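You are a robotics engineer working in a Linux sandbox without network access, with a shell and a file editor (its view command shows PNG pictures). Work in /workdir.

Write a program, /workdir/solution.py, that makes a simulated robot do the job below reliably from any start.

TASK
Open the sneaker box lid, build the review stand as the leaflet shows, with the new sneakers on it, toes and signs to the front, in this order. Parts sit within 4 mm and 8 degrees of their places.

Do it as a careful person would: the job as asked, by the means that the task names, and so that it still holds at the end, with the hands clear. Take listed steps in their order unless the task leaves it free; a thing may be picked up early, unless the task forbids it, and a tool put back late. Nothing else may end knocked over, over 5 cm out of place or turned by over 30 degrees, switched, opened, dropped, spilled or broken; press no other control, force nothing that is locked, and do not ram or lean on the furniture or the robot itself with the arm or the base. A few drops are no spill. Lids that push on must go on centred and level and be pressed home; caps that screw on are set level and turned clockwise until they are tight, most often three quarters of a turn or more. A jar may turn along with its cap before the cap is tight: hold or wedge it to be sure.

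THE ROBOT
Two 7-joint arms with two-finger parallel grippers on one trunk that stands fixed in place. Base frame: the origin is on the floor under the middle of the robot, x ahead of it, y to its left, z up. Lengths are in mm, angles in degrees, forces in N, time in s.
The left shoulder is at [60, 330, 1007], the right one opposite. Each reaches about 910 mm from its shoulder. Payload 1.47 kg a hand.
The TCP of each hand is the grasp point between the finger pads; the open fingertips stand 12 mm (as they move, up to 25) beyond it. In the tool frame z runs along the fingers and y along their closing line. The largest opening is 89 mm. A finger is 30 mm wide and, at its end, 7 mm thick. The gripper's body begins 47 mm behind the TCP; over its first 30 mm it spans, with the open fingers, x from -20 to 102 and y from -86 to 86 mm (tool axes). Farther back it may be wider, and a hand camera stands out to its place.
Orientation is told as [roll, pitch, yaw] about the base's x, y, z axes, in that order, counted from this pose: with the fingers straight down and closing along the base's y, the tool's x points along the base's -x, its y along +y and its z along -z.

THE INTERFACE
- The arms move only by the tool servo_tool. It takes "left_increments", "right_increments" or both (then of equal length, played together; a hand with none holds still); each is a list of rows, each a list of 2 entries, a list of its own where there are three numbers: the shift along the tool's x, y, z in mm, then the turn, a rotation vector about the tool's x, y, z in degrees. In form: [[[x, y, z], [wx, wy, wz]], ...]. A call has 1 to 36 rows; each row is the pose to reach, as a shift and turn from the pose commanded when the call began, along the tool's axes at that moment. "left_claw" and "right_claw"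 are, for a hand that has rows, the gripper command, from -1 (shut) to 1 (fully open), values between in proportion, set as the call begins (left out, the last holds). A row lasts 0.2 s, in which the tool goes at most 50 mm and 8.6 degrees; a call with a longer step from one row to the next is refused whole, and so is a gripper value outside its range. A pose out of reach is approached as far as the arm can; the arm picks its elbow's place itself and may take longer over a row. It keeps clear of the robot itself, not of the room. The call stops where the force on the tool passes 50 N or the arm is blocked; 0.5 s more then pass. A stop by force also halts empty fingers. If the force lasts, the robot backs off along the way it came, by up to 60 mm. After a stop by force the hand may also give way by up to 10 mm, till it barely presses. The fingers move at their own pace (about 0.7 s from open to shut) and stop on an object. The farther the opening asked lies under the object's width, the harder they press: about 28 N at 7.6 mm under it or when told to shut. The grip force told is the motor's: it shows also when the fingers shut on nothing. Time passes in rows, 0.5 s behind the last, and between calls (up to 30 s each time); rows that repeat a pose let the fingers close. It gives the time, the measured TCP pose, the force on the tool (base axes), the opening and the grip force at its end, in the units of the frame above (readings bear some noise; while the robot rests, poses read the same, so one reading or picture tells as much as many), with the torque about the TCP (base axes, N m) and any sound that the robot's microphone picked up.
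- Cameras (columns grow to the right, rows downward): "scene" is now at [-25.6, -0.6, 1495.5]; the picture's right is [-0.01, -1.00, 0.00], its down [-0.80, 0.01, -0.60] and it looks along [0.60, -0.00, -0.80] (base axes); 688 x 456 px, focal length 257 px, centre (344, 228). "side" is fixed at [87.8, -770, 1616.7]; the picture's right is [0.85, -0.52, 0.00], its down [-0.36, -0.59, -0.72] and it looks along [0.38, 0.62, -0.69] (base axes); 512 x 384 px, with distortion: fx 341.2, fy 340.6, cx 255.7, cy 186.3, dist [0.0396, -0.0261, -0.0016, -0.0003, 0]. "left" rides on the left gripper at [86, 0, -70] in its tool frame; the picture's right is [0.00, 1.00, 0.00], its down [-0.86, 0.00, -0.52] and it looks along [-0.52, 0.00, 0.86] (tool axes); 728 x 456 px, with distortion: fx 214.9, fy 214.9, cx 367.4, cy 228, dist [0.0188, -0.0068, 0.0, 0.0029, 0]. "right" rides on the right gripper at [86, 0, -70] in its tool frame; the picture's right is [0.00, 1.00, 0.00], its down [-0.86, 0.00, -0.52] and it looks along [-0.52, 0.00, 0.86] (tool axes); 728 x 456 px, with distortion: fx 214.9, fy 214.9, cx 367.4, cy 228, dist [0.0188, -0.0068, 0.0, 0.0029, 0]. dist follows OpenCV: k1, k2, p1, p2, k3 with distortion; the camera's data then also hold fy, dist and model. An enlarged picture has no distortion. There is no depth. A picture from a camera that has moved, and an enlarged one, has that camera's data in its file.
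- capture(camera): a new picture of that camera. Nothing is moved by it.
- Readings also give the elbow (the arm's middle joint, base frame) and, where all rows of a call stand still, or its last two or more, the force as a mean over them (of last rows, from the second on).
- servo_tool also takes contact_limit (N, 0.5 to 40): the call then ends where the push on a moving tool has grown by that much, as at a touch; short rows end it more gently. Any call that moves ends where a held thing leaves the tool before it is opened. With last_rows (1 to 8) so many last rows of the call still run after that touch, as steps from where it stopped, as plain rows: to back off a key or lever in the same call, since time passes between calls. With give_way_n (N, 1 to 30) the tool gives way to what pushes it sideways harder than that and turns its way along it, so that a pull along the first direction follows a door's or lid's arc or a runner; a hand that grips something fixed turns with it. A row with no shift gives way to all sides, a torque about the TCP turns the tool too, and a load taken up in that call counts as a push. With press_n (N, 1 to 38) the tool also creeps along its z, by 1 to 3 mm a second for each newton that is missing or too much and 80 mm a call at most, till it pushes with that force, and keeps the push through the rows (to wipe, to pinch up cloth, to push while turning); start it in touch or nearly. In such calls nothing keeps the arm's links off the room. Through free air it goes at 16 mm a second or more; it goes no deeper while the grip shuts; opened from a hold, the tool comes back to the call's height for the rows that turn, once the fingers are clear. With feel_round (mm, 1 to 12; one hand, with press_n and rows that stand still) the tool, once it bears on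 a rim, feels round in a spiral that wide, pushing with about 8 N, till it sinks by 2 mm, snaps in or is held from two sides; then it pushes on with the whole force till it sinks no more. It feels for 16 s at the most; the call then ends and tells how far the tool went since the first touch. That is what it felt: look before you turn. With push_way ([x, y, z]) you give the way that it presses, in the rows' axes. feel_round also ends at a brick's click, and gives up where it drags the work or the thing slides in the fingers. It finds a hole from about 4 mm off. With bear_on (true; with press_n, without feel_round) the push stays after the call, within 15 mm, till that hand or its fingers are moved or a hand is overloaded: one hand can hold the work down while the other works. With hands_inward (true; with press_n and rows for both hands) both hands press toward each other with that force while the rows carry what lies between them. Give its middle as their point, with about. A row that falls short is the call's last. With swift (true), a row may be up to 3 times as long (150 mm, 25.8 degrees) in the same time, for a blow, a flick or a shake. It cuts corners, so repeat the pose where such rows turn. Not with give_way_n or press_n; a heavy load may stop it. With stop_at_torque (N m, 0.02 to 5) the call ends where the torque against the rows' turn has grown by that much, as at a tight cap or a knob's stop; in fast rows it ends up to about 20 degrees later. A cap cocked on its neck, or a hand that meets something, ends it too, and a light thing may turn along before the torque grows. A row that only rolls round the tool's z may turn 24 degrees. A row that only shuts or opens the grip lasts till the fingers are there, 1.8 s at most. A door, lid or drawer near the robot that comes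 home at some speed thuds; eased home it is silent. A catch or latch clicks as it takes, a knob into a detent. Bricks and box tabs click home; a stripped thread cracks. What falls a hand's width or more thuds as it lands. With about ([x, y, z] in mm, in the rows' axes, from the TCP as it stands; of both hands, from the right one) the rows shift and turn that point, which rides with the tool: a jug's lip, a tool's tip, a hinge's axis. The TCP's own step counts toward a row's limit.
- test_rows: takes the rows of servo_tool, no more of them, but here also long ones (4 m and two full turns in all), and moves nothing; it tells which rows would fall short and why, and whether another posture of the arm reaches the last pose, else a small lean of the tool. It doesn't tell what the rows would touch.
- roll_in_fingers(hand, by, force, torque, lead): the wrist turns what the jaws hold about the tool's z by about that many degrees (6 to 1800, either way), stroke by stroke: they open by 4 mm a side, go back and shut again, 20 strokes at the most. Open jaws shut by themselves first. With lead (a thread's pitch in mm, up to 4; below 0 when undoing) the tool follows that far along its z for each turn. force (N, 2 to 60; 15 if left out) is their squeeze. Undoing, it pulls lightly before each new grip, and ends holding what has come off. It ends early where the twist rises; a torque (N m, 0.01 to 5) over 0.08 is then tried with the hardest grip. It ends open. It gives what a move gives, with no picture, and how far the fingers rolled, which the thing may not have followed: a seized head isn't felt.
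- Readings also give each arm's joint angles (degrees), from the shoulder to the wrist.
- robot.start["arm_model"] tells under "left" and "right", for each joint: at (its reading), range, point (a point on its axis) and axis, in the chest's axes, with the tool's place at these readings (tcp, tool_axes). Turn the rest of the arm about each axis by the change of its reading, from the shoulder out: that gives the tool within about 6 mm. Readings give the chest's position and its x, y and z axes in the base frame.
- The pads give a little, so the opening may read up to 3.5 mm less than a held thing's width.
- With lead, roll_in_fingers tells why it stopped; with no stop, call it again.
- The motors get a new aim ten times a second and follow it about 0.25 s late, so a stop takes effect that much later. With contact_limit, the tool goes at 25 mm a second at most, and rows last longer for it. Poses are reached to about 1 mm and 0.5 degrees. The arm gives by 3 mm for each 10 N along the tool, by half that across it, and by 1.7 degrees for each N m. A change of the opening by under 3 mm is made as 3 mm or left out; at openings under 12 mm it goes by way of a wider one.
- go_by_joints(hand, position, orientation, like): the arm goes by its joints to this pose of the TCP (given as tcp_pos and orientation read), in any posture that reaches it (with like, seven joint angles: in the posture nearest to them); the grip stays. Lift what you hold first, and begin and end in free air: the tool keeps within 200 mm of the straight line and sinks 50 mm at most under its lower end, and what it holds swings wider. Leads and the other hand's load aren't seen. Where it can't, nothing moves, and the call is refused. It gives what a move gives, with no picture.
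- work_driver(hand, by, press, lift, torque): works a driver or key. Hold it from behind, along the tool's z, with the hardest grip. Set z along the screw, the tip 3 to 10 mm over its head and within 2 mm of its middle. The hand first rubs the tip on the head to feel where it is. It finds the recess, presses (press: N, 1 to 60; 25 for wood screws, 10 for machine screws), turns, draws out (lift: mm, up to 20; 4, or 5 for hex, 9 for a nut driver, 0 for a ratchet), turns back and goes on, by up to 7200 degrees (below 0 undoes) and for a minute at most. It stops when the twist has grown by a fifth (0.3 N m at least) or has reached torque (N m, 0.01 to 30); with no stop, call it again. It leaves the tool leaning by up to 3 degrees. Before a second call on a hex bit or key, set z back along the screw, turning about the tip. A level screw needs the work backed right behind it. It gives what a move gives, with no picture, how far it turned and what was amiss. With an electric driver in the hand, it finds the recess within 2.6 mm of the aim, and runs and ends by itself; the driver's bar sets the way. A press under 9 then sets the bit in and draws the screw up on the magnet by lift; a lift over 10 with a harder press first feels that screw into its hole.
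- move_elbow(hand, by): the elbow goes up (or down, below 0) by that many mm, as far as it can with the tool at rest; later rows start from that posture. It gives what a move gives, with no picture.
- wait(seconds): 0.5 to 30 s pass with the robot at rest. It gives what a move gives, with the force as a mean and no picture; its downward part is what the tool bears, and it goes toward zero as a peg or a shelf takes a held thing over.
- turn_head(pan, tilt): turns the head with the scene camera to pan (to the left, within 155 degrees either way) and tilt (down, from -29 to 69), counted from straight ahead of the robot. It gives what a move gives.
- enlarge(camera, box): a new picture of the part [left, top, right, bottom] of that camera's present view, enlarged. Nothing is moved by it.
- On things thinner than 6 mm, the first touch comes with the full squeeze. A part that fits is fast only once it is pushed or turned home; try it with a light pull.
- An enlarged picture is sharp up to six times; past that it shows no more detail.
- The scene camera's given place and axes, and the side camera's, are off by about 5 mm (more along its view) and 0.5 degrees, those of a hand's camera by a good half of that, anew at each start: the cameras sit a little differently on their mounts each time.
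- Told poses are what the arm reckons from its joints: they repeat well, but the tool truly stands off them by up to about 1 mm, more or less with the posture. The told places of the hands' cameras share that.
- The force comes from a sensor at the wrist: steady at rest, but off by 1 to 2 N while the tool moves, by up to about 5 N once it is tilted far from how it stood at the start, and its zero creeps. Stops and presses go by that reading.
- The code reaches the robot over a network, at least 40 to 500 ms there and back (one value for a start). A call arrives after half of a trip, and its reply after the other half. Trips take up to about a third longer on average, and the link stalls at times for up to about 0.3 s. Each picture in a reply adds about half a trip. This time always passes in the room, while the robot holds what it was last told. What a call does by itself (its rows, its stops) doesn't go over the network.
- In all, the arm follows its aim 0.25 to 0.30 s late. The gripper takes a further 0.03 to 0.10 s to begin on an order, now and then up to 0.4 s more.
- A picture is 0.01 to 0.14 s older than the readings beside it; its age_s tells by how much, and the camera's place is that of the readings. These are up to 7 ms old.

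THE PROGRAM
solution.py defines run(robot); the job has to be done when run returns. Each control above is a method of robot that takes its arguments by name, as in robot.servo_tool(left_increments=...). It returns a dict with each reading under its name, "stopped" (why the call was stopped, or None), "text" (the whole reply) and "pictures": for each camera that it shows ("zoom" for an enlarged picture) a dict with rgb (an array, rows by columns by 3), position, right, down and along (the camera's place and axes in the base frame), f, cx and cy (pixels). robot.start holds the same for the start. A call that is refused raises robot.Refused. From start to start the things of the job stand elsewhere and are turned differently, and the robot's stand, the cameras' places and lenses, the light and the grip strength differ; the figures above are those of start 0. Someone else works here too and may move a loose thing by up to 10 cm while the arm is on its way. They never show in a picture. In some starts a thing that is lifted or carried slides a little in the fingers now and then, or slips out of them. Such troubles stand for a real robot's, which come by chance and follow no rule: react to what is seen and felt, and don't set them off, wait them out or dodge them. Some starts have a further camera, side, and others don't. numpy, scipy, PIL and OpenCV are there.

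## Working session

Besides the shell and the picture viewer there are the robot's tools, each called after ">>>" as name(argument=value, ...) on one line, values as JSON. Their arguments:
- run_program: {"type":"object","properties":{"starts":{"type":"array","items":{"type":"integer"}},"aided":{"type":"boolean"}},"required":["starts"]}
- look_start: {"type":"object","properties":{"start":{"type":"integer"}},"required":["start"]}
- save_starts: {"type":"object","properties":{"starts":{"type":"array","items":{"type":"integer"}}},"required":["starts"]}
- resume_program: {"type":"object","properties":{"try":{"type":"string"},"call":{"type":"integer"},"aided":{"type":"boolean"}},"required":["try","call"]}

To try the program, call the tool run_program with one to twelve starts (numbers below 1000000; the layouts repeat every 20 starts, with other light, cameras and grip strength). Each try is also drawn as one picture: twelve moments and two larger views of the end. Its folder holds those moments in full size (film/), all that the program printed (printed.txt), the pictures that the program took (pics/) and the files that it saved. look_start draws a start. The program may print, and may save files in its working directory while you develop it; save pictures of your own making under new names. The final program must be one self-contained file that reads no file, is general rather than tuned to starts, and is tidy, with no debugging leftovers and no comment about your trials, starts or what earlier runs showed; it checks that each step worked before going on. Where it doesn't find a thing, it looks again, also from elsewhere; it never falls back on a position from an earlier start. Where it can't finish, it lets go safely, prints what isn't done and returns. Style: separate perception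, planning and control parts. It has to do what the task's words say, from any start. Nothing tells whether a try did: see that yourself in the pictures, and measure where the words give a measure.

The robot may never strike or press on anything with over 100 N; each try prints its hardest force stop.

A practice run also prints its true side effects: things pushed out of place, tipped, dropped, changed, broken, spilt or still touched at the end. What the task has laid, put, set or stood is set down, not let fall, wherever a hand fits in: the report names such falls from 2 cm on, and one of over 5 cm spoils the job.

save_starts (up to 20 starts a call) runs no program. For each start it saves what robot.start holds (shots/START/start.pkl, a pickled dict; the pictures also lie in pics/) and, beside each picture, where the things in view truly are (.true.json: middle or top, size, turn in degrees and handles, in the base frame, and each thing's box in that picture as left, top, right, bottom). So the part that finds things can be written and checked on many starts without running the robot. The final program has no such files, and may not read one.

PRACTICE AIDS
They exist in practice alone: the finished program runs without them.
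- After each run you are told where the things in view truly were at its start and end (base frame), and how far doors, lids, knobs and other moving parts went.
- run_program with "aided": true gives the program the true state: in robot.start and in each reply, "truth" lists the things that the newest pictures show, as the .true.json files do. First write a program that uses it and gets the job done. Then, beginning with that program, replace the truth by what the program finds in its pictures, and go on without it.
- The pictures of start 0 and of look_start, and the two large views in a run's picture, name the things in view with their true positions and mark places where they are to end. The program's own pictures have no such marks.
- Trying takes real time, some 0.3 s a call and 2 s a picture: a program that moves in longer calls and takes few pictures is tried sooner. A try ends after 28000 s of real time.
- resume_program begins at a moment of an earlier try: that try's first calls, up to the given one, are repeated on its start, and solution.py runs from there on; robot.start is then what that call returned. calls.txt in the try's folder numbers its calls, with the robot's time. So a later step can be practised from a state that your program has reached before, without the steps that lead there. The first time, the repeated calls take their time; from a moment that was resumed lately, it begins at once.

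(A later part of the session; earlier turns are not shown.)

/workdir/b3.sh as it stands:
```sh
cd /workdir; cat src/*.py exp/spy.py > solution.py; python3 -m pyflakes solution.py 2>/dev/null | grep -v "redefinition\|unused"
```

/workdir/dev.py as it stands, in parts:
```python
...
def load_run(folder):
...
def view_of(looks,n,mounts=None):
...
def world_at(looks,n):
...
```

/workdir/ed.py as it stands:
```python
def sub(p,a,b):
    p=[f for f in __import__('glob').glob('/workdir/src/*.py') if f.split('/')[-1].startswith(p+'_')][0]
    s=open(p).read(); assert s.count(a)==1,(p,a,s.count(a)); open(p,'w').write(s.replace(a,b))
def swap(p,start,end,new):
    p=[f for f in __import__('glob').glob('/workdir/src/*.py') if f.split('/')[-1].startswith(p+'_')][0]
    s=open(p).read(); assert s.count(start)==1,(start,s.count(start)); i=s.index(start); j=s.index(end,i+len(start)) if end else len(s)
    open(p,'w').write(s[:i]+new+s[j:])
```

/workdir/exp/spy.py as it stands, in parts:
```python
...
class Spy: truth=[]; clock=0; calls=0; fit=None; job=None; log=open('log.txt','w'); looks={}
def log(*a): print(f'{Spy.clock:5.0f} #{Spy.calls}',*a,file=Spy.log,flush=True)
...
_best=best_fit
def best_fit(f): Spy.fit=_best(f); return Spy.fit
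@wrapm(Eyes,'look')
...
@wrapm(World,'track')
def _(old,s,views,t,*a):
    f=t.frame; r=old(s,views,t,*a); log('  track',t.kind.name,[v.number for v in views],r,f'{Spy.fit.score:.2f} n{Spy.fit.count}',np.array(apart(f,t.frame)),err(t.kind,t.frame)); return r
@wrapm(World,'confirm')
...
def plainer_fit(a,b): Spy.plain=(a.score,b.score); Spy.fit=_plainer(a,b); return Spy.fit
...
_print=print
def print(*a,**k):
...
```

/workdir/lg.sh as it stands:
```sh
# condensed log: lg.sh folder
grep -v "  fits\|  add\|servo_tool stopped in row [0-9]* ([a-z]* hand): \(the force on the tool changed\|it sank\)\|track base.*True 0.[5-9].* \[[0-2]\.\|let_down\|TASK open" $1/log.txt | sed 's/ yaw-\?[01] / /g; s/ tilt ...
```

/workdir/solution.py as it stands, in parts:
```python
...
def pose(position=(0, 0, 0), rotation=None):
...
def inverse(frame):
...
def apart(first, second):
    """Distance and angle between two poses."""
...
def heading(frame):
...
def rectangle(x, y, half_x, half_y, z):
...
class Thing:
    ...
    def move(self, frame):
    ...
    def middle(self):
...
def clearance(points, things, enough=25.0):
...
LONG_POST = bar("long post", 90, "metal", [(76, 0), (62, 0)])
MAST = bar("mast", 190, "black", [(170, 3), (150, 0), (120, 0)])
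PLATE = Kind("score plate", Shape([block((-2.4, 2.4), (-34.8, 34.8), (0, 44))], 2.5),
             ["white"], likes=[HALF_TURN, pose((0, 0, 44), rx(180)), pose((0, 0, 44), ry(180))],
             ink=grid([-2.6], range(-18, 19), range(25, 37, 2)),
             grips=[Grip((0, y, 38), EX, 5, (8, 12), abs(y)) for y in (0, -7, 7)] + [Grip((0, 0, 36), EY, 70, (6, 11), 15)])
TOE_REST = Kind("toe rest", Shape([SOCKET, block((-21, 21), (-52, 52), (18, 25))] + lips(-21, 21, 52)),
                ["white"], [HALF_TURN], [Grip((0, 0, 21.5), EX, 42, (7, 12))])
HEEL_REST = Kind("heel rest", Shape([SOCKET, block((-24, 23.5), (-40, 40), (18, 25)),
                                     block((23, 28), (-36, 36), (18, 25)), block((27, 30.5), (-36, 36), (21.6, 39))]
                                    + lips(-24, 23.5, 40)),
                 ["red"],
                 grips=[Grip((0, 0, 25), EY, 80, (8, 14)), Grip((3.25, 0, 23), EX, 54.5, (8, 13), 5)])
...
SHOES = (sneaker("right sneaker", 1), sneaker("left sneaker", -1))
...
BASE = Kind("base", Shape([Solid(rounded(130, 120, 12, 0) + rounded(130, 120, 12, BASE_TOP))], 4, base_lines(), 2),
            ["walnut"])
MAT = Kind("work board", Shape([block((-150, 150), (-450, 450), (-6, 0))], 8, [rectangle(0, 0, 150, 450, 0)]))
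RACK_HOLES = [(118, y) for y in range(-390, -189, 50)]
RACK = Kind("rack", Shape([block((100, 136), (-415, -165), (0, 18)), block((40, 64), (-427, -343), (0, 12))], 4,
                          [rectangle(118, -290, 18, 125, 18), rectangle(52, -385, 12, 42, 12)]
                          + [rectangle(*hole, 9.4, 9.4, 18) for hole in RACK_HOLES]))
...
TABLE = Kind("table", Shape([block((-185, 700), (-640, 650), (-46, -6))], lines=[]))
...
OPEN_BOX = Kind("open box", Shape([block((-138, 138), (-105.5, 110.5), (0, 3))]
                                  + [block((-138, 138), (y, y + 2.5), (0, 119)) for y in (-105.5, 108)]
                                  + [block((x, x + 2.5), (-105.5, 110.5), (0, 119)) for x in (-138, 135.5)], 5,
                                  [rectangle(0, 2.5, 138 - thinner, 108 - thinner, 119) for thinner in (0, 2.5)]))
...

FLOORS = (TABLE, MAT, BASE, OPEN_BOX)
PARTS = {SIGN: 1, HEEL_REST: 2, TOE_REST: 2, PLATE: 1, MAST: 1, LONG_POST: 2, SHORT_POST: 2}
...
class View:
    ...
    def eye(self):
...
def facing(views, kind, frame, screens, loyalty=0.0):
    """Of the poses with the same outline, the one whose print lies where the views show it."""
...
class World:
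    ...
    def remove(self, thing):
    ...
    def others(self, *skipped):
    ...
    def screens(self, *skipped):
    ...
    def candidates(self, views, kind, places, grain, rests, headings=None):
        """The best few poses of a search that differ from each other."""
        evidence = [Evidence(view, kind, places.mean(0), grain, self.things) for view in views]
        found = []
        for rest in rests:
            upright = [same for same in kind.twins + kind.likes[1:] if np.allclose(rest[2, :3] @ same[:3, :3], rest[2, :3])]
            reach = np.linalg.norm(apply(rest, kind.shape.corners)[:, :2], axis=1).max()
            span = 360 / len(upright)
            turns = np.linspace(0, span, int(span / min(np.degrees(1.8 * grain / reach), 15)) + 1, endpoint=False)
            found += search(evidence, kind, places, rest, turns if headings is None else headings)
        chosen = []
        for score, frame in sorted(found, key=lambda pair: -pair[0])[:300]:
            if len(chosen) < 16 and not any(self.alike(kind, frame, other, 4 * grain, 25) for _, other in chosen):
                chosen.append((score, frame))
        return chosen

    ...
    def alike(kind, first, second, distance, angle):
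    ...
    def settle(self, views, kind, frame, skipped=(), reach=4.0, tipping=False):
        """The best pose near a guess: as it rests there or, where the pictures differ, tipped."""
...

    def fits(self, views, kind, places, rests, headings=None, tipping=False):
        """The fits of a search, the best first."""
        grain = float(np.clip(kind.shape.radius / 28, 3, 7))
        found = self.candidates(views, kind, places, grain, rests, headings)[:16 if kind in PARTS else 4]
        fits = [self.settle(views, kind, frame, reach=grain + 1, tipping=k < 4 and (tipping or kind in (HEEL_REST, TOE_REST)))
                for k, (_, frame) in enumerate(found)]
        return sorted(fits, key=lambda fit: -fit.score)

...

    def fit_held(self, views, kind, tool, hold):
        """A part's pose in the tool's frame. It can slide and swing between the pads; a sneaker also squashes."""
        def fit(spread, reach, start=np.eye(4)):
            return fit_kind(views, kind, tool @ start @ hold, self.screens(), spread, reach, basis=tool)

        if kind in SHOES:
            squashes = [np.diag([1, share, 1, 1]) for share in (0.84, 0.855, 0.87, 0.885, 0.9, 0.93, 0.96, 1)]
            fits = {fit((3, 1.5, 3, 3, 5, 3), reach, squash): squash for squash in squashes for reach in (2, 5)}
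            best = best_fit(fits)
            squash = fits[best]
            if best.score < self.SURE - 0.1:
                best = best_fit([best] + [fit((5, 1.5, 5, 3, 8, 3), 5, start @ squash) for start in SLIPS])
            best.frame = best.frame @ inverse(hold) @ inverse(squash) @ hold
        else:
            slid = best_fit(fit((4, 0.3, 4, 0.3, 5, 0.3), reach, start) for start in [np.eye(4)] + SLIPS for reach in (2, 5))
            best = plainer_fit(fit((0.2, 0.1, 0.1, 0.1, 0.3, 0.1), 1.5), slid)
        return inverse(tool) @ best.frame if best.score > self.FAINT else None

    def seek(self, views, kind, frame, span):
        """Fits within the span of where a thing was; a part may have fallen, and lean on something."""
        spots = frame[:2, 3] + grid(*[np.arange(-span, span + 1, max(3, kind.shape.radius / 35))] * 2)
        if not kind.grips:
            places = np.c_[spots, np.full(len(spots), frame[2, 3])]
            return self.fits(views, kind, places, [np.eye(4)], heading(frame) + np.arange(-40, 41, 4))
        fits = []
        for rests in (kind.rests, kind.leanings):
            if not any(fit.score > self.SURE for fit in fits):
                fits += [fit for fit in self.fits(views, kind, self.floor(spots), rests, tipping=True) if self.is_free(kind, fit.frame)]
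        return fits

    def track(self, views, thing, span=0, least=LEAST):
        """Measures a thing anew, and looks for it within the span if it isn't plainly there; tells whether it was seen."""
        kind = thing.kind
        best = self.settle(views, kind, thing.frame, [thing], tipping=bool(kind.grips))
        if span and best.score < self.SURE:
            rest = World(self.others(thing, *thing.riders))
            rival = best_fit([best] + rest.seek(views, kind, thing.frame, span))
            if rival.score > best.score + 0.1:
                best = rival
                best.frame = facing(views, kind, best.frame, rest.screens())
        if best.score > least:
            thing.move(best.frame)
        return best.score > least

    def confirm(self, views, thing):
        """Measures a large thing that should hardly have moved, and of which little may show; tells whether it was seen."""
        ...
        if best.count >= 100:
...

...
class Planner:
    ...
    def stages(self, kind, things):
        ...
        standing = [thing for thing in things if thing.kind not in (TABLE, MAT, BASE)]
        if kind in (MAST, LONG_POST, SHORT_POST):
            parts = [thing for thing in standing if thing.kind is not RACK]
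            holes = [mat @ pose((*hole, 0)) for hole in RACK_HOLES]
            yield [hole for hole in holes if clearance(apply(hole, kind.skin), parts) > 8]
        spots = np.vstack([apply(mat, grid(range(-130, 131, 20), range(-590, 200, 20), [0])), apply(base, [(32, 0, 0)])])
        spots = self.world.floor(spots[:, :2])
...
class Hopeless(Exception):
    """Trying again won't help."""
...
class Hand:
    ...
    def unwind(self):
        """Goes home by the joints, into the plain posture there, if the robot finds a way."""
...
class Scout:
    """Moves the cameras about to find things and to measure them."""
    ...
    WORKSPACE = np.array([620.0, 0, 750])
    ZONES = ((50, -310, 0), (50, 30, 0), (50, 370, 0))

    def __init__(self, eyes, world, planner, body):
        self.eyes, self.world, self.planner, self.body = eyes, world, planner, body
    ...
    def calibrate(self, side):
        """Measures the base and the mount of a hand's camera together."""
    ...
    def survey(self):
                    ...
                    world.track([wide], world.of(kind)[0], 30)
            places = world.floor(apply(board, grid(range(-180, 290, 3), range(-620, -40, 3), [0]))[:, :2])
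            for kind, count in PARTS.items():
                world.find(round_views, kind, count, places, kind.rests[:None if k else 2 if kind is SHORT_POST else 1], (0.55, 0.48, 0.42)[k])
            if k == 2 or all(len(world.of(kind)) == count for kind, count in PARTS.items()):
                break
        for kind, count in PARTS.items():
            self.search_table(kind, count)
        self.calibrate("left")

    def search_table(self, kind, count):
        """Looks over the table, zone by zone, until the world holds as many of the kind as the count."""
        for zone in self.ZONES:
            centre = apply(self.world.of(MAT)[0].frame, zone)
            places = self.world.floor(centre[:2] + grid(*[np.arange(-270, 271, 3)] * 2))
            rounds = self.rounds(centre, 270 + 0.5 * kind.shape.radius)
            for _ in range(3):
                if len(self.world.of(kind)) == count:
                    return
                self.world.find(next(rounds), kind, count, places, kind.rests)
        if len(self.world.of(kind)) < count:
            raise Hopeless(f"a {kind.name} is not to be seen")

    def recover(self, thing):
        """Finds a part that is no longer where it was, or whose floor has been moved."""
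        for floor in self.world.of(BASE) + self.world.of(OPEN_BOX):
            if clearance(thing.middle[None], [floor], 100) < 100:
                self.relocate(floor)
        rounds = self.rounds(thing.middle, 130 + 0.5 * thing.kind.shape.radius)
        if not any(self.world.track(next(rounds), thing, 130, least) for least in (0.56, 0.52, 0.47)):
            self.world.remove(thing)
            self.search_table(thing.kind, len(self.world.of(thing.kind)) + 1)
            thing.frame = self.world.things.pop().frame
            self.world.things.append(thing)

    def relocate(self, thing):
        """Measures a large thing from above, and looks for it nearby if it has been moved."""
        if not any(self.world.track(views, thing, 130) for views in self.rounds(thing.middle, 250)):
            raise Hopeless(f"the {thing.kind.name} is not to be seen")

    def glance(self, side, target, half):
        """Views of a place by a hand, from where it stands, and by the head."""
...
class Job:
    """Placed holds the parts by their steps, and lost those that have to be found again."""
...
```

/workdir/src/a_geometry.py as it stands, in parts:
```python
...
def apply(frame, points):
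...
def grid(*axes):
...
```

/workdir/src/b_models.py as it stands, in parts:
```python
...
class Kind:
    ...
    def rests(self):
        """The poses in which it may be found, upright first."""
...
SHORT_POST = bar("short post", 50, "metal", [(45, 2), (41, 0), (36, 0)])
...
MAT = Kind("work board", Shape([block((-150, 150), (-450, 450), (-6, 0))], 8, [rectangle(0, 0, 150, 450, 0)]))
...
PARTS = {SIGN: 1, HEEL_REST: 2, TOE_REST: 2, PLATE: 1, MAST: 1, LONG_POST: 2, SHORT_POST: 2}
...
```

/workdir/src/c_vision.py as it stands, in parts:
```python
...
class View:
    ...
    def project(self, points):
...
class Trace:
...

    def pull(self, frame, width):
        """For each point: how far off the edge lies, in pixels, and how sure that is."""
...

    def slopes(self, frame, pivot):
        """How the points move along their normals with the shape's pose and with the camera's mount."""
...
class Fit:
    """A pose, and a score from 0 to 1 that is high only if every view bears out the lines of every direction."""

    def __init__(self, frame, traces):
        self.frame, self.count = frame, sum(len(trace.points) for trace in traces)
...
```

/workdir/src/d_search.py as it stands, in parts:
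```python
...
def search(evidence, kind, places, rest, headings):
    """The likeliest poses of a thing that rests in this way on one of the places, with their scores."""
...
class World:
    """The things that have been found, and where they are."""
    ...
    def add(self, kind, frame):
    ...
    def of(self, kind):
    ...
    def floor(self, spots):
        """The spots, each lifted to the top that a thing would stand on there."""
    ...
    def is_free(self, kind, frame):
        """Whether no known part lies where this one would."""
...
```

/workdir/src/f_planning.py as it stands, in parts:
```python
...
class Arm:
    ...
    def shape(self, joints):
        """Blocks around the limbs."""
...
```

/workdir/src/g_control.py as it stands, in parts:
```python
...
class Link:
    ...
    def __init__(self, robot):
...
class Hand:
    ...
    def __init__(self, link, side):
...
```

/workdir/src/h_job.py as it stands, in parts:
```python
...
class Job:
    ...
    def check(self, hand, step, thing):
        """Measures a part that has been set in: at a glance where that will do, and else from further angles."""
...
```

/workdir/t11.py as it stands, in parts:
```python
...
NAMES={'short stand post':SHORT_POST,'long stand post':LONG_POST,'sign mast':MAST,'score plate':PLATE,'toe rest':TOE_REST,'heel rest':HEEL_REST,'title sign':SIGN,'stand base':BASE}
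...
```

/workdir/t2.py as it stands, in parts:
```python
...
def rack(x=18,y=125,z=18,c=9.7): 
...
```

View /workdir/pics/m1.png

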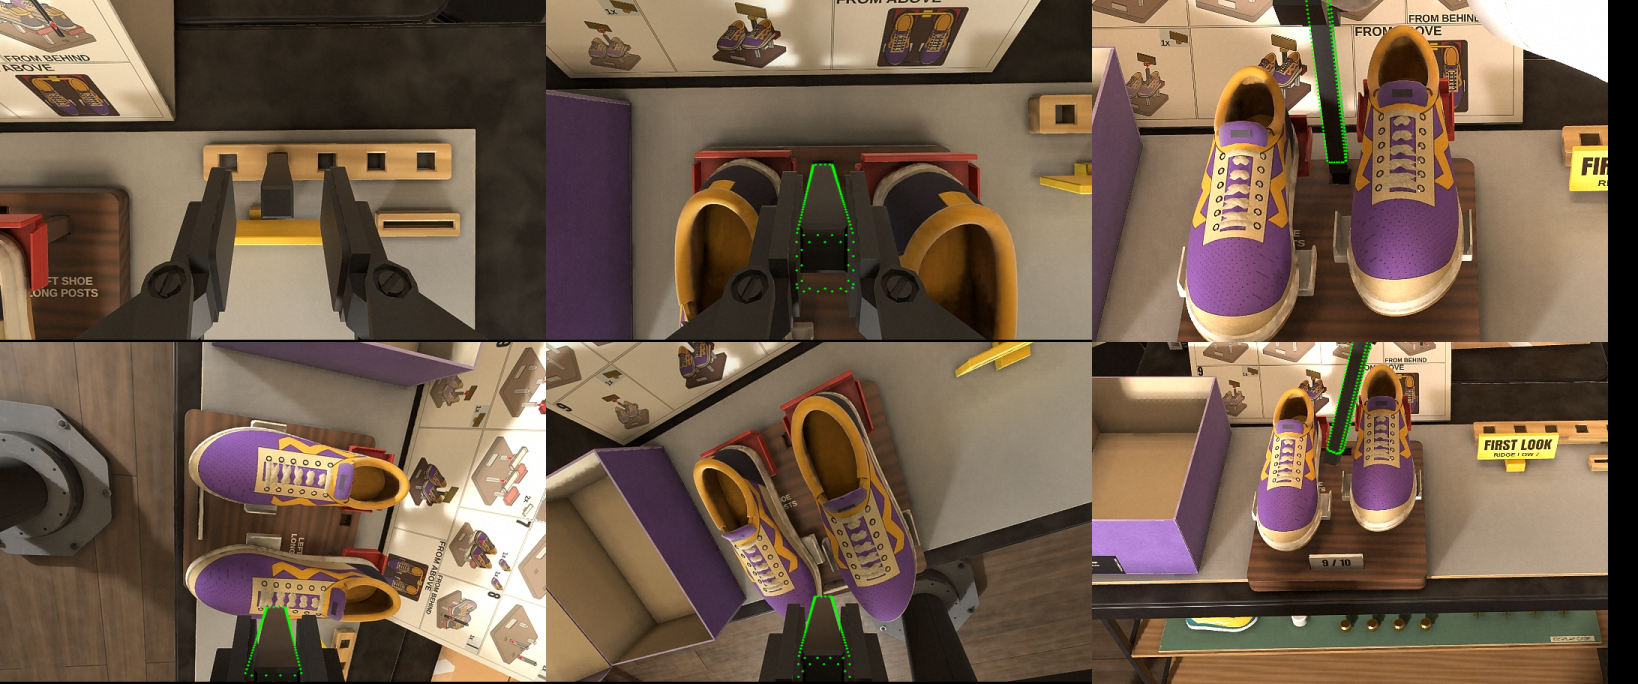

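```bash
cd /workdir && python3 - <<'EOF'
import re,glob,numpy as np
for f in sorted(glob.glob('runs/02[345]*/log.txt')):
    mv=''; n=0
    for l in open(f):
        if 'MOVE' in l: mv=l[l.index('MOVE')+6:].split(',')[0]
        if '  hold' in l:
            n+=1
            e=[np.array(x.split(),float) for x in re.findall(r'ERR\[([^\]]*)\]',l)]
            if len(e)==2 and (np.linalg.norm(e[0])>3 or np.linalg.norm(e[1])>2.6) and '024_start1/' not in f: print(f[5:16],mv,re.sub(' +',' ',l[l.index('hold'):].strip())[:190])
        if 'slipped' in l: print(f[5:16],l.strip()[:100])
    print(f[5:16],n,'holds')
EOF
sh lg.sh runs/025_start35 150 | grep -A8 "slipped" | head -14
```

```text
023_start2/ 14 holds
023_start6/ 0 holds
024_start1/ 17 holds
024_start10 'long post' hold [194, 195] 0.82 n151 [-11.6 0.6 24.2] [-0.6 3.2 -0.1] was ERR[ 0.2 3.8 26.8] yaw1 tilt 0.4/4 now ERR[0.1 0.7 0.6] yaw1 tilt 2.9/4
024_start10 'heel rest' hold [268, 269] 0.60 n381 [4.8 0.1 3.4] [-0.1 -0.5 0.1] was ERR[-0.6 0.4 6.1] yaw0 tilt 0.3/2 now ERR[-5.4 0.3 2.7] yaw0 tilt 0.7/2
024_start10 'heel rest' hold [278, 279] 0.57 n381 [-0.1 0. -0. ] [-0. 0. 0.] was ERR[-2.9 0.4 5.7] yaw0 tilt 0.3/2 now ERR[-2.8 0.4 5.8] yaw0 tilt 0.3/2
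024_start10 'heel rest' hold [289, 290] 0.56 n378 [0.1 0. 0. ] [-0. -0. 0.] was ERR[-4.8 -0.5 2.4] yaw-0 tilt 0.1/2 now ERR[-4.9 -0.5 2.4] yaw-0 tilt 0.1/2
024_start10 'heel rest' hold [299, 300] 0.60 n380 [-1.9 -0. 1.6] [-0.1 -2.9 0.1] was ERR[-2.3 0.7 4.9] yaw0 tilt 0.1/2 now ERR[-2.8 -0.2 -0. ] yaw-0 tilt 2.8/2
024_start10 801 #336 == trying to place the left toe rest: the toe rest slipped out
024_start10 'right sneaker' hold [397, 398] 0.54 n245 [-0.8 2.3 1.1] [ 0.1 3.7 -0.7] was ERR[-0.4 -2.3 4.3] yaw-1 tilt 0.2/4 now ERR[-0.8 1.2 -0.5] yaw1 tilt 3.8/4
024_start10 'title sign' hold [472, 473] 0.83 n303 [-1. 0.2 6.1] [0.2 0.3 0.4] was ERR[ 0. -1.2 7.1] yaw-0 tilt 0.2/0 now ERR[-0.1 -0.3 1. ] yaw-1 tilt 0.3/0
024_start10 17 holds
024_start14 'short post' hold [124, 125] 0.86 n88 [ 1.9 -0.2 -2.3] [ 0.1 -1.6 0. ] was ERR[ 1.7 0.4 -0.2] yaw-0 tilt 0.7/0 now ERR[1.5 0.7 2.4] yaw-0 tilt 1.9/0
024_start14 'heel rest' hold [179, 180] 0.82 n203 [-0.1 0.3 5. ] [-0.1 -2.4 -0. ] was ERR[ 1.5 -0.8 6.1] yaw0 tilt 0.4/2 now ERR[ 1.1 -2.7 1.4] yaw0 tilt 2.6/2
024_start14 'long post' hold [253, 254] 0.77 n127 [ 1.5 0.3 -0.6] [-0.2 2. 0. ] was ERR[ 0.7 -1. 0.3] yaw0 tilt 0.6/1 now ERR[ 0.2 -3.6 1. ] yaw0 tilt 2.1/1
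024_start14 'long post' hold [289, 290] 0.89 n115 [ 2.3 -0.3 -2.7] [-0. 0. -0.1] was ERR[ 1.8 0.6 -1.4] yaw-0 tilt 1.0/1 now ERR[1.5 1.2 2.1] yaw-0 tilt 1.0/1
024_start14 'heel rest' hold [309, 310] 0.57 n244 [ 0.1 0. -0. ] [-0. 0.1 0. ] was ERR[ 2.5 -0.6 -1. ] yaw1 tilt 0.9/1 now ERR[ 2.6 -0.6 -0.9] yaw1 tilt 1.0/1
024_start14 'heel rest' hold [328, 329] 0.58 n331 [ 3.4 0.2 -0.6] [-0.1 -2.3 0.1] was ERR[ 1.3 0.5 -0.3] yaw0 tilt 0.5/1 now ERR[4.4 0.3 0.2] yaw0 tilt 1.8/1
024_start14 'toe rest' hold [375, 376] 0.72 n313 [ 0.8 -0. -1.4] [0. 1.1 0.1] was ERR[1.5 0.7 0.4] yaw0 tilt 1.0/1 now ERR[1.4 1.8 1.8] yaw0 tilt 1.7/1
024_start14 'right sneaker' hold [398, 399] 0.58 n449 [-0.8 1.4 0.3] [0.6 0.2 0.5] was ERR[1.7 2.5 0.5] yaw-0 tilt 0.9/2 now ERR[1.3 1.6 0.2] yaw-1 tilt 1.3/2
024_start14 'left sneaker' hold [461, 462] 0.69 n270 [ 1.2 -1.2 2.8] [-1.9 0.9 -0.8] was ERR[-0.9 2.7 -0.1] yaw-2 tilt 0.7/1 now ERR[ 2. 3.7 -1.3] yaw-3 tilt 2.4/1
024_start14 1041 #495 == trying to set down the mast: the mast slipped out
024_start14 'mast' hold [533, 534] 0.72 n137 [-3. -0.2 -1.1] [ 0.2 6.8 -0.1] was ERR[11.3 0.2 -0.4] yaw0 tilt 0.6/174 now ERR[ 2.1 -0.2 0.2] yaw0 tilt 6.2/174
024_start14 'mast' hold [548, 549] 0.64 n136 [-1.7 0.1 -1.6] [-0. 6.7 0. ] was ERR[4. 0.9 1.4] yaw6 tilt 0.8/178 now ERR[ 0. -0.3 1.3] yaw15 tilt 5.9/174
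024_start14 20 holds
024_start6/ 'short post' hold [123, 124] 0.68 n53 [ 1.4 0.5 -0.1] [-0.2 -0.5 0.2] was ERR[0.8 1.9 1.5] yaw0 tilt 0.0/1 now ERR[-0.2 2.5 0.9] yaw0 tilt 0.6/1
024_start6/ 'short post' hold [144, 145] 0.69 n62 [ 1.6 -0. -1.3] [-0. -0.1 -0. ] was ERR[-0.3 1.9 -0.1] yaw0 tilt 0.3/1 now ERR[-0.4 2.6 1.8] yaw0 tilt 0.4/1
024_start6/ 'long post' hold [185, 186] 0.80 n124 [ 1.3 0.4 -1.2] [-0.3 0. 0. ] was ERR[-0.2 1.7 -0.7] yaw-0 tilt 0.2/0 now ERR[0.4 3. 0.6] yaw-0 tilt 0.5/0
024_start6/ 'right sneaker' hold [292, 293] 0.55 n496 [-0.5 0.6 0.6] [ 0.2 -0.6 -0. ] was ERR[ 1.6 2.3 -1.6] yaw-1 tilt 0.2/0 now ERR[ 0.9 1.6 -1.4] yaw-1 tilt 0.6/0
024_start6/ 'mast' hold [539, 540] 0.90 n206 [ 3.9 0.5 -1.6] [-0.2 -0.8 0.2] was ERR[0.7 1.2 0.1] yaw0 tilt 0.1/1 now ERR[ 1.6 1.3 -2.4] yaw0 tilt 0.7/0
024_start6/ 24 holds
025_start21 'toe rest' hold [304, 305] 0.77 n313 [0.2 0.2 2.4] [-0. 0.4 -0.1] was ERR[ 0.2 -0.5 3.3] yaw-0 tilt 0.3/0 now ERR[-0. -0.8 0.8] yaw-0 tilt 0.4/0
025_start21 'mast' hold [386, 387] 0.67 n86 [ 3.5 -0.4 -3. ] [-0.3 0. -0.2] was ERR[ 0.1 0.6 13.4] yaw0 tilt 0.1/0 now ERR[ 1.7 0.5 17.8] yaw1 tilt 0.4/0
025_start21 'mast' hold [404, 405] 0.59 n97 [ 0. -0.4 5.6] [0.1 0.1 0. ] was ERR[ 1.2 -0.5 16.3] yaw-0 tilt 0.1/1 now ERR[ 4. 0.1 11.5] yaw-0 tilt 0.0/1
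025_start21 789 #409 == trying to set down the mast: the mast slipped out
025_start21 15 holds
025_start33 4 holds
025_start34 3 holds
025_start35 179 #77 == trying to place the score plate: the score plate slipped out
025_start35 'short post' hold [117, 118] 0.83 n96 [-0. 0.2 2.7] [-0.1 1. 0.1] was ERR[-2. 0.1 2.3] yaw0 tilt 0.1/1 now ERR[-0.7 -0.2 -0.3] yaw0 tilt 1.1/1
025_start35 'heel rest' hold [247, 248] 0.79 n320 [-0.1 0.2 3.7] [ 0. -0.1 -0. ] was ERR[-0.3 0.1 3.6] yaw-1 tilt 0.2/1 now ERR[-0.5 0.3 -0.2] yaw-0 tilt 0.3/1
025_start35 'right sneaker' hold [309, 310] 0.66 n485 [-0.4 -0.5 1.6] [0.5 0.3 0.1] was ERR[-0.3 2.1 -0.5] yaw-0 tilt 0.2/1 now ERR[-0.2 2.6 -2.4] yaw-0 tilt 0.7/1
025_start35 'left sneaker' hold [339, 340] 0.62 n485 [-2.3 -1.8 3.2] [-0.4 5.4 0.3] was ERR[-1.1 -1.6 6.1] yaw1 tilt 0.0/5 now ERR[-0.2 1.4 -3.6] yaw-0 tilt 5.3/5
025_start35 15 holds
  179 #77 == trying to place the score plate: the score plate slipped out
  179 #77 TASK free
  180 #78 TASK find_lost
  188 #85   track score plate [81, 84, 85] True 0.64 n232 [141.2   9.2] ERR[ 0.2  0.6 -0.4] tilt 3.4/0
  188 #85 MOVE ('score plate', 'right', 22, 'direct', 'tilt 12>15 w5 at [ 644.2 -462.4  749.6] margin 2.5')
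  203 #88   track score plate [88] True 0.80 n76 [0.6 1.3] ERR[ 0.5  0.2 -0.4] tilt 3.4/0
  209 #92   pinch 4.8 [ 0.1  0.2 -0.2] [ -32.   45.   20.   86.   -5.   58. -114.]
  218 #98   hold [97, 98] 0.77 n153 [-0.4  0.5 -0.5] [-0.1  2.8  0.2] was ERR[-0.3  0.4 -0.5] tilt 0.2/4 now ERR[0.3 1.4 0.5] tilt 3.0/4
  225 #101     down  [-0.5  0.4  0.4] [-0.3 -0.2  0.1]
```

```bash
cd /workdir
cat > /tmp/p4.py <<'EOF'
from ed import *
swap('c','''    def pull(self''','''    def slopes(self''','''    def pull(self, frame, width, shift=(0, 0)):
        """For each point: how far off the edge lies, in pixels, and how sure that is."""
        now = np.sum((self.view.project(apply(frame, self.points)) + shift - self.pixels) * self.normals, axis=1)
        misses = self.offsets - now[:, None]
        votes = self.strengths * np.exp(-0.5 * (misses / max(width * self.scale, 0.7)) ** 2)
        total = votes.sum(1)
        return (votes * misses).sum(1) / (total + 1e-9), np.minimum(total, 1)

    def support(self, frame, slack):
        """For the lines of each direction: how well the view bears them out, if it may be off by the slack, and their weight."""
        groups = [self.axes == axis for axis in set(self.axes)]
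        weights = np.sqrt(np.sum(groups, axis=1))
        shifts = np.unique(grid(*[np.linspace(-slack, slack, 7)] * 2), axis=0)
        options = [np.log([sure[group].mean() + 0.06 for group in groups]) - 0.015 * shift @ shift
                   for shift in shifts for sure in [self.pull(frame, 0.8, shift * self.scale)[1]]]
        return np.c_[max(options, key=weights.dot), weights]

''')
swap('c','''    def __init__(self, frame, traces):''','''def best_fit''','''    def __init__(self, frame, traces, slack=0.0):
        self.frame, self.traces, self.count = frame, traces, sum(len(trace.points) for trace in traces)
        values, weights = np.vstack([trace.support(frame, slack) for trace in traces] + [(np.log(0.2), 1.7)]).T
        self.score = np.exp(np.average(values, weights=weights))

    def loosened(self):
        """The same fit, judged with allowance for cameras that don't quite agree."""
        return Fit(self.frame, self.traces, 2.1)


''')
EOF
python3 /tmp/p4.py
cat > t40.py <<'EOF'
# survey rounds offline: true and false scores, tight and loose
from dev import *
import re,sys,os
from t11 import NAMES
def truth_of(s):
    return list({(t['name'],tuple(t['centre'])):t for f in glob.glob(f'shots/{s%20}/pics/*.true.json') for t in json.load(open(f))['things']}.values())
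def rounds_of(run):
    out=[]
    for l in open(f'runs/{run}/log.txt'):
        if 'MOVE' in l or 'calibrated left' in l: break
        m=re.search(r'fits [a-z ]*(sign|rest|plate|mast|post) \[(\d+), (\d+), (\d+)\]',l)
        if m:
            ns=tuple(map(int,m.groups()[1:]))
            if ns not in out: out.append(ns)
    return out
if __name__=='__main__':
  for run in sys.argv[1:]:
    looks=load_run('runs/'+run); s=int(run.split('start')[1]); T=truth_of(s); R=rounds_of(run)
    n2=min(n for n in looks if n>R[0][-1]); m=looks[n2]['mounts']
    for ns in R[:2]:
        W=World([t for t in world_at(looks,n2).things if not t.kind.grips]); views=[view_of(looks,n,dict(m)) for n in ns]
        places=W.floor(apply(W.of(MAT)[0].frame,grid(range(-180,290,3),range(-620,-40,3),[0]))[:,:2]); o=[]
        for kind,count in PARTS.items():
            tr=[np.array(t['centre']) for t in T if NAMES.get(t['name']) is kind]
            fits=W.fits(views,kind,places,kind.rests[:2 if kind is SHORT_POST else 1])
            d=lambda f:np.linalg.norm(tr-apply(f.frame,kind.shape.middle),axis=1)
            s_='';good=[]
            for k in range(len(tr)):
                c=[f for f in fits if d(f)[k]<5]
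                if c: g=max(c,key=lambda f:f.loosened().score); good.append(g); s_+=' %d/%d'%(100*g.score,100*g.loosened().score)
                else: s_+=' --'
            for g in good: W.add(kind,g.frame)
            bad=[f for f in fits if d(f).min()>=5 and W.is_free(kind,f.frame)]
            o.append(kind.name[:4]+s_+' (%d/%d)'%(100*max([f.score for f in bad]+[0]),100*max([f.loosened().score for f in bad]+[0])))
        print(run[4:],*o,sep=' | ',flush=True)
EOF
ls -d runs/*/looks.pkl | tr '\n' ' '; (python3 t40.py 025_start33 025_start34 025_start35 024_start1 > /tmp/a.txt 2>&1 &); python3 t40.py 025_start21 024_start6 024_start10 024_start14 023_start2; sleep 45; cat /tmp/a.txt
```

```text
runs/020_start2/looks.pkl runs/021_start2/looks.pkl runs/022_start2/looks.pkl runs/023_start2/looks.pkl runs/023_start6/looks.pkl runs/024_start1/looks.pkl runs/024_start10/looks.pkl runs/024_start14/looks.pkl runs/024_start6/looks.pkl runs/025_start21/looks.pkl runs/025_start33/looks.pkl runs/025_start34/looks.pkl runs/025_start35/looks.pkl start21 | titl 67/69 (24/26) | heel 64/66 60/61 (0/0) | toe  68/68 64/65 (27/29) | scor 55/59 (26/26) | mast 60/77 (36/37) | long 65/67 71/73 (37/39) | shor 68/73 63/64 (41/41)
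start6 | titl 62/67 (17/18) | heel 65/69 62/64 (0/0) | toe  68/74 63/68 (24/27) | scor 61/65 (26/36) | mast 79/84 (37/41) | long 72/72 74/74 (42/47) | shor 71/78 50/53 (38/38)
start6 | titl 66/68 (20/21) | heel 63/66 61/63 (0/0) | toe  65/67 67/67 (28/28) | scor 60/66 (35/36) | mast 78/83 (43/44) | long 69/69 69/69 (42/45) | shor 64/73 48/64 (37/38)
start10 | titl 66/67 (21/21) | heel 62/63 61/64 (0/0) | toe  65/67 60/65 (26/30) | scor 46/53 (24/24) | mast 67/82 (33/33) | long 61/64 66/72 (41/44) | shor 69/75 62/69 (33/35)
start10 | titl 63/63 (20/21) | heel 58/61 59/62 (0/0) | toe  66/68 62/66 (23/26) | scor 39/42 (32/39) | mast 72/83 (49/52) | long 59/63 66/71 (40/43) | shor 64/71 64/68 (33/36)
start14 | titl 71/71 (17/20) | heel 62/67 48/49 (0/0) | toe  61/65 64/67 (24/27) | scor 43/52 (26/27) | mast 72/74 (32/35) | long 65/70 68/70 (35/40) | shor 60/65 52/56 (34/35)
start14 | titl 64/67 (20/21) | heel 60/64 44/46 (0/0) | toe  64/67 62/70 (29/31) | scor 36/37 (24/29) | mast -- (34/35) | long 60/67 67/74 (36/38) | shor 60/66 54/58 (38/43)
start2 | titl 60/67 (19/20) | heel 62/62 57/57 (0/0) | toe  56/63 59/62 (27/29) | scor 54/56 (39/39) | mast 70/72 (36/37) | long 63/64 68/68 (41/44) | shor 63/65 62/66 (34/35)
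start33 | titl 62/65 (20/21) | heel 64/65 55/57 (0/0) | toe  63/64 62/64 (28/31) | scor 33/42 (27/33) | mast 45/53 (35/42) | long 53/64 -- (37/38) | shor 54/59 49/56 (33/35)
start33 | titl 58/61 (18/20) | heel 58/58 56/59 (0/0) | toe  56/61 62/64 (29/30) | scor 37/41 (26/30) | mast -- (43/47) | long 45/64 46/63 (37/41) | shor 54/61 51/64 (32/36)
start34 | titl 69/69 (19/20) | heel 61/67 48/50 (0/0) | toe  62/65 64/67 (26/28) | scor 47/59 (28/30) | mast 50/73 (28/33) | long 64/70 63/71 (37/39) | shor 69/71 56/60 (32/34)
start34 | titl 66/66 (19/24) | heel 58/62 46/47 (0/0) | toe  57/61 65/70 (26/29) | scor 44/56 (28/29) | mast 64/76 (31/31) | long 64/70 67/75 (35/38) | shor 65/70 58/63 (36/40)
start35 | titl 64/69 (14/17) | heel 64/64 62/65 (0/0) | toe  62/64 67/67 (24/26) | scor 50/52 (27/30) | mast 68/79 (34/40) | long 62/66 64/69 (33/37) | shor 60/67 53/59 (36/39)
start35 | titl 62/66 (12/12) | heel 58/58 63/65 (0/0) | toe  59/59 66/68 (24/25) | scor 51/52 (31/36) | mast 78/79 (37/37) | long 64/68 66/71 (30/35) | shor 58/66 52/63 (40/40)
start1 | titl 59/64 (21/21) | heel 59/64 50/56 (0/0) | toe  58/63 51/61 (26/28) | scor 46/56 (26/30) | mast 40/67 (30/33) | long 58/63 61/70 (38/38) | shor 59/68 40/50 (38/40)
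start1 | titl 56/61 (26/27) | heel 57/59 54/54 (0/0) | toe  59/65 54/58 (23/26) | scor 42/45 (30/32) | mast 51/71 (52/52) | long 61/62 67/70 (43/43) | shor 60/67 40/49 (33/34)
```

```bash
cd /workdir && cat > /tmp/p5.py <<'EOF'
from ed import *
sub('b','''FLOORS = (TABLE''','''HOMES = {MAST: RACK_HOLES, LONG_POST: RACK_HOLES, SHORT_POST: RACK_HOLES, PLATE: [HOLDER]}
FLOORS = (TABLE''')
sub('b','''RACK_HOLES = [(118, y) for y in range(-390, -189, 50)]''','''RACK_HOLES, HOLDER = [(118, y) for y in range(-390, -189, 50)], (52, -385)''')
sub('b','''rectangle(52, -385, 12, 42, 12)''','''rectangle(*HOLDER, 12, 42, 12)''')
swap('d','''    def fits(self''','''    def fit_held''','''    def homes(self, kind):
        """The poses in which the rack can hold a part."""
        return [rack.frame @ pose((*spot, 0)) for rack in self.of(RACK) for spot in HOMES.get(kind, ())]

    def fits(self, views, kind, places, rests, headings=None, tipping=False):
        """The fits of a search that differ from each other, the best first."""
        grain = float(np.clip(kind.shape.radius / 28, 3, 7))
        starts = self.candidates(views, kind, places, grain, rests, headings)[:16 if kind in PARTS else 4] + self.homes(kind)
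        fits = sorted((self.settle(views, kind, frame, reach=grain + 1, tipping=tipping and k < 4).loosened()
                       for k, frame in enumerate(starts)), key=lambda fit: -fit.score)
        return [fit for k, fit in enumerate(fits) if not any(self.alike(kind, fit.frame, other.frame, 6, 15) for other in fits[:k])]

    def find_pair(self, views, places):
        """Adds both sneakers, if the views show two, and tells the feet apart by their lines; gives how many show."""
        pair = []
        for fit in self.fits(views, SHOES[0], places, SHOES[0].rests[:1]):
            if len(pair) < 2 and fit.score > self.LEAST and all(apart(fit.frame, other)[0] > 60 for other in pair):
                pair.append(fit.frame)
        if len(pair) == 2:
            def merit(fits):
                as_worn = apply(inverse(fits[0].frame), fits[1].frame[:3, 3])[1] < 0
                return fits[0].score + fits[1].score + 0.04 * as_worn

            orders = [[self.settle(views, kind, frame) for kind, frame in zip(SHOES, order)] for order in (pair, pair[::-1])]
            for kind, fit in zip(SHOES, max(orders, key=merit)):
                self.add(kind, fit.frame)
        return len(pair)

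''')
sub('d','''        for score, frame in sorted(found, key=lambda pair: -pair[0])[:300]:
            if len(chosen) < 16 and not any(self.alike(kind, frame, other, 4 * grain, 25) for _, other in chosen):
                chosen.append((score, frame))
''','''        for _, frame in sorted(found, key=lambda pair: -pair[0])[:300]:
            if len(chosen) < 16 and not any(self.alike(kind, frame, other, 4 * grain, 25) for other in chosen):
                chosen.append(frame)
''')
swap('d','''    def seek(self''','''    def confirm''','''    def track(self, views, thing, span=0, least=LEAST):
        """Measures a thing anew on its level, and looks for it within the span if it isn't plainly there; tells whether it was seen."""
        kind = thing.kind
        best = self.settle(views, kind, thing.frame, [thing])
        if span and best.loosened().score < self.SURE:
            places = thing.frame[:3, 3] + grid(*[np.arange(-span, span + 1, kind.shape.radius / 35)] * 2, [0])
            rivals = World(self.others(thing, *thing.riders)).fits(views, kind, places, [np.eye(4)], heading(thing.frame) + np.arange(-40, 41, 4))
            best = plainer_fit(best.loosened(), best_fit([best] + rivals))
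        if best.score > least:
            thing.move(best.frame)
        return best.score > least

''')
sub('f','''        if kind in (MAST, LONG_POST, SHORT_POST):
            parts = [thing for thing in standing if thing.kind is not RACK]
            holes = [mat @ pose((*hole, 0)) for hole in RACK_HOLES]
            yield [hole for hole in holes if clearance(apply(hole, kind.skin), parts) > 8]
''','''        parts = [thing for thing in standing if thing.kind is not RACK]
        yield [home for home in self.world.homes(kind) if clearance(apply(home, kind.skin), parts) > 8]
''')
swap('h','''            places = world.floor(apply(board, grid(range(-180, 290''','''    def relocate''','''            places = world.floor(apply(board, grid(range(-180, 290, 3), range(-620, -40, 3), [0]))[:, :2])
            for kind, count in PARTS.items():
                self.collect(round_views, kind, count, places, kind.rests[:None if k else 2 if kind is SHORT_POST else 1])
            if k == 2 or all(len(world.of(kind)) == count for kind, count in PARTS.items()):
                break
        for kind, count in PARTS.items():
            self.search_table(kind, count)
        self.calibrate("left")

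    def collect(self, views, kind, count, places, rests, tipping=False):
        """Adds parts that a round of views shows, up to the count; tells whether it is reached.

        What isn't plain to see has to bear a closer look.
        """
        world, tipping = self.world, tipping or kind in (HEEL_REST, TOE_REST)
        for fit in world.fits(views, kind, places, rests, tipping=tipping)[:count + 3] if len(world.of(kind)) < count else []:
            if len(world.of(kind)) < count and fit.score > world.FAINT and world.is_free(kind, fit.frame):
                closer = views
                if fit.score < self.PLAIN:
                    closer = views[:1] + self.glance(views[1].camera, apply(fit.frame, kind.shape.middle), kind.shape.radius + 25)
                    fit = world.settle(closer, kind, fit.frame, tipping=tipping).loosened()
                if fit.score > self.PROVEN and world.is_free(kind, fit.frame):
                    world.add(kind, facing(closer, kind, fit.frame, world.screens()))
        return len(world.of(kind)) == count

    def search(self, kind, count, centre, span):
        """Looks about a place from several angles for parts that lie or lean there in any way."""
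        places = self.world.floor(centre[:2] + grid(*[np.arange(-span, span + 1, 3)] * 2))
        rounds = itertools.islice(self.rounds(centre, span + 0.5 * kind.shape.radius), 3)
        return any(self.collect(views, kind, count, places, rests, True) for views in rounds for rests in (kind.rests, kind.leanings))

    def search_table(self, kind, count):
        """Looks over the table, zone by zone, until the world holds as many of the kind as the count."""
        centres = apply(self.world.of(MAT)[0].frame, self.ZONES)
        if len(self.world.of(kind)) < count and not any(self.search(kind, count, centre, 270) for centre in centres):
            raise Hopeless(f"a {kind.name} is not to be seen")

    def recover(self, thing):
        """Finds a part that is no longer where it was, or whose floor has been moved."""
        world, kind = self.world, thing.kind
        for floor in world.of(BASE) + world.of(OPEN_BOX):
            if clearance(thing.middle[None], [floor], 100) < 100:
                self.relocate(floor)
        world.remove(thing)
        count = len(world.of(kind)) + 1
        with self.caution(thing):
            if not self.search(kind, count, thing.middle, 130):
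                self.search_table(kind, count)
        thing.frame = world.things.pop().frame
        world.things.append(thing)

''')
sub('h','''    ZONES = ((50, -310, 0), (50, 30, 0), (50, 370, 0))
''','''    ZONES = ((50, -310, 0), (50, 30, 0), (50, 370, 0))
    PLAIN, PROVEN = 0.62, 0.55
''')
sub('h','''        with self.caution(thing):
            if not self.search(kind, count, thing.middle, 130):
                self.search_table(kind, count)
''','''        if not self.search(kind, count, thing.middle, 130):
            self.search_table(kind, count)
''')
EOF
python3 /tmp/p5.py; sed -i 's/^def _(old,s,views,t,\*a):/def _(old,s,views,t,*a,**kw):/; s/f=t.frame; r=old(s,views,t,\*a); log/f=t.frame; r=old(s,views,t,*a,**kw); log/' exp/spy.py
cat > exp/e21.py <<'EOF'

# dev: survey only, every candidate gets a closer look
def collect(self, views, kind, count, places, rests, tipping=False):
    world, tipping = self.world, tipping or kind in (HEEL_REST, TOE_REST)
    o=[]
    for fit in world.fits(views, kind, places, rests, tipping=tipping)[:count + 2]:
        if fit.score > 0.3 and world.is_free(kind, fit.frame):
            closer = views[:1] + self.glance(views[1].camera, apply(fit.frame, kind.shape.middle), kind.shape.radius + 25)
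            f2 = world.settle(closer, kind, fit.frame, tipping=tipping).loosened()
            good=min(np.linalg.norm(t['centre']-apply(f2.frame,kind.shape.middle)) for t in Spy.all if NAMES.get(t['name']) is kind)<6
            Spy.cases.append((KNAME[kind],[v.number for v in views],[v.number for v in closer],fit.frame,good))
            o.append(('+' if good else '-')+'%d>%d'%(100*fit.score,100*f2.score))
            if good: world.add(kind,f2.frame)
    Spy.out.append(kind.name[:4]+' '+' '.join(o))
    if kind is SHORT_POST:
        _print(*Spy.out,sep=' | '); pickle.dump(Spy.cases,open('cases.pkl','wb')); raise Hopeless('')
Scout.collect=collect; Spy.out=[]; Spy.cases=[]
def run(robot):
    job=Job(robot); Spy.all=robot.start['truth']
    for hand in job.hands.values(): hand.unwind()
    _look=job.eyes.look
    def look(*a):
        v=_look(*a); Spy.all=Spy.all+[t for t in Spy.truth if t not in Spy.all]; return v
    job.eyes.look=look
    try: job.scout.survey()
    except Hopeless as e: _print(e)
EOF
sh b3.sh; cat exp/e21.py >> solution.py
```

```text
(no output)
```

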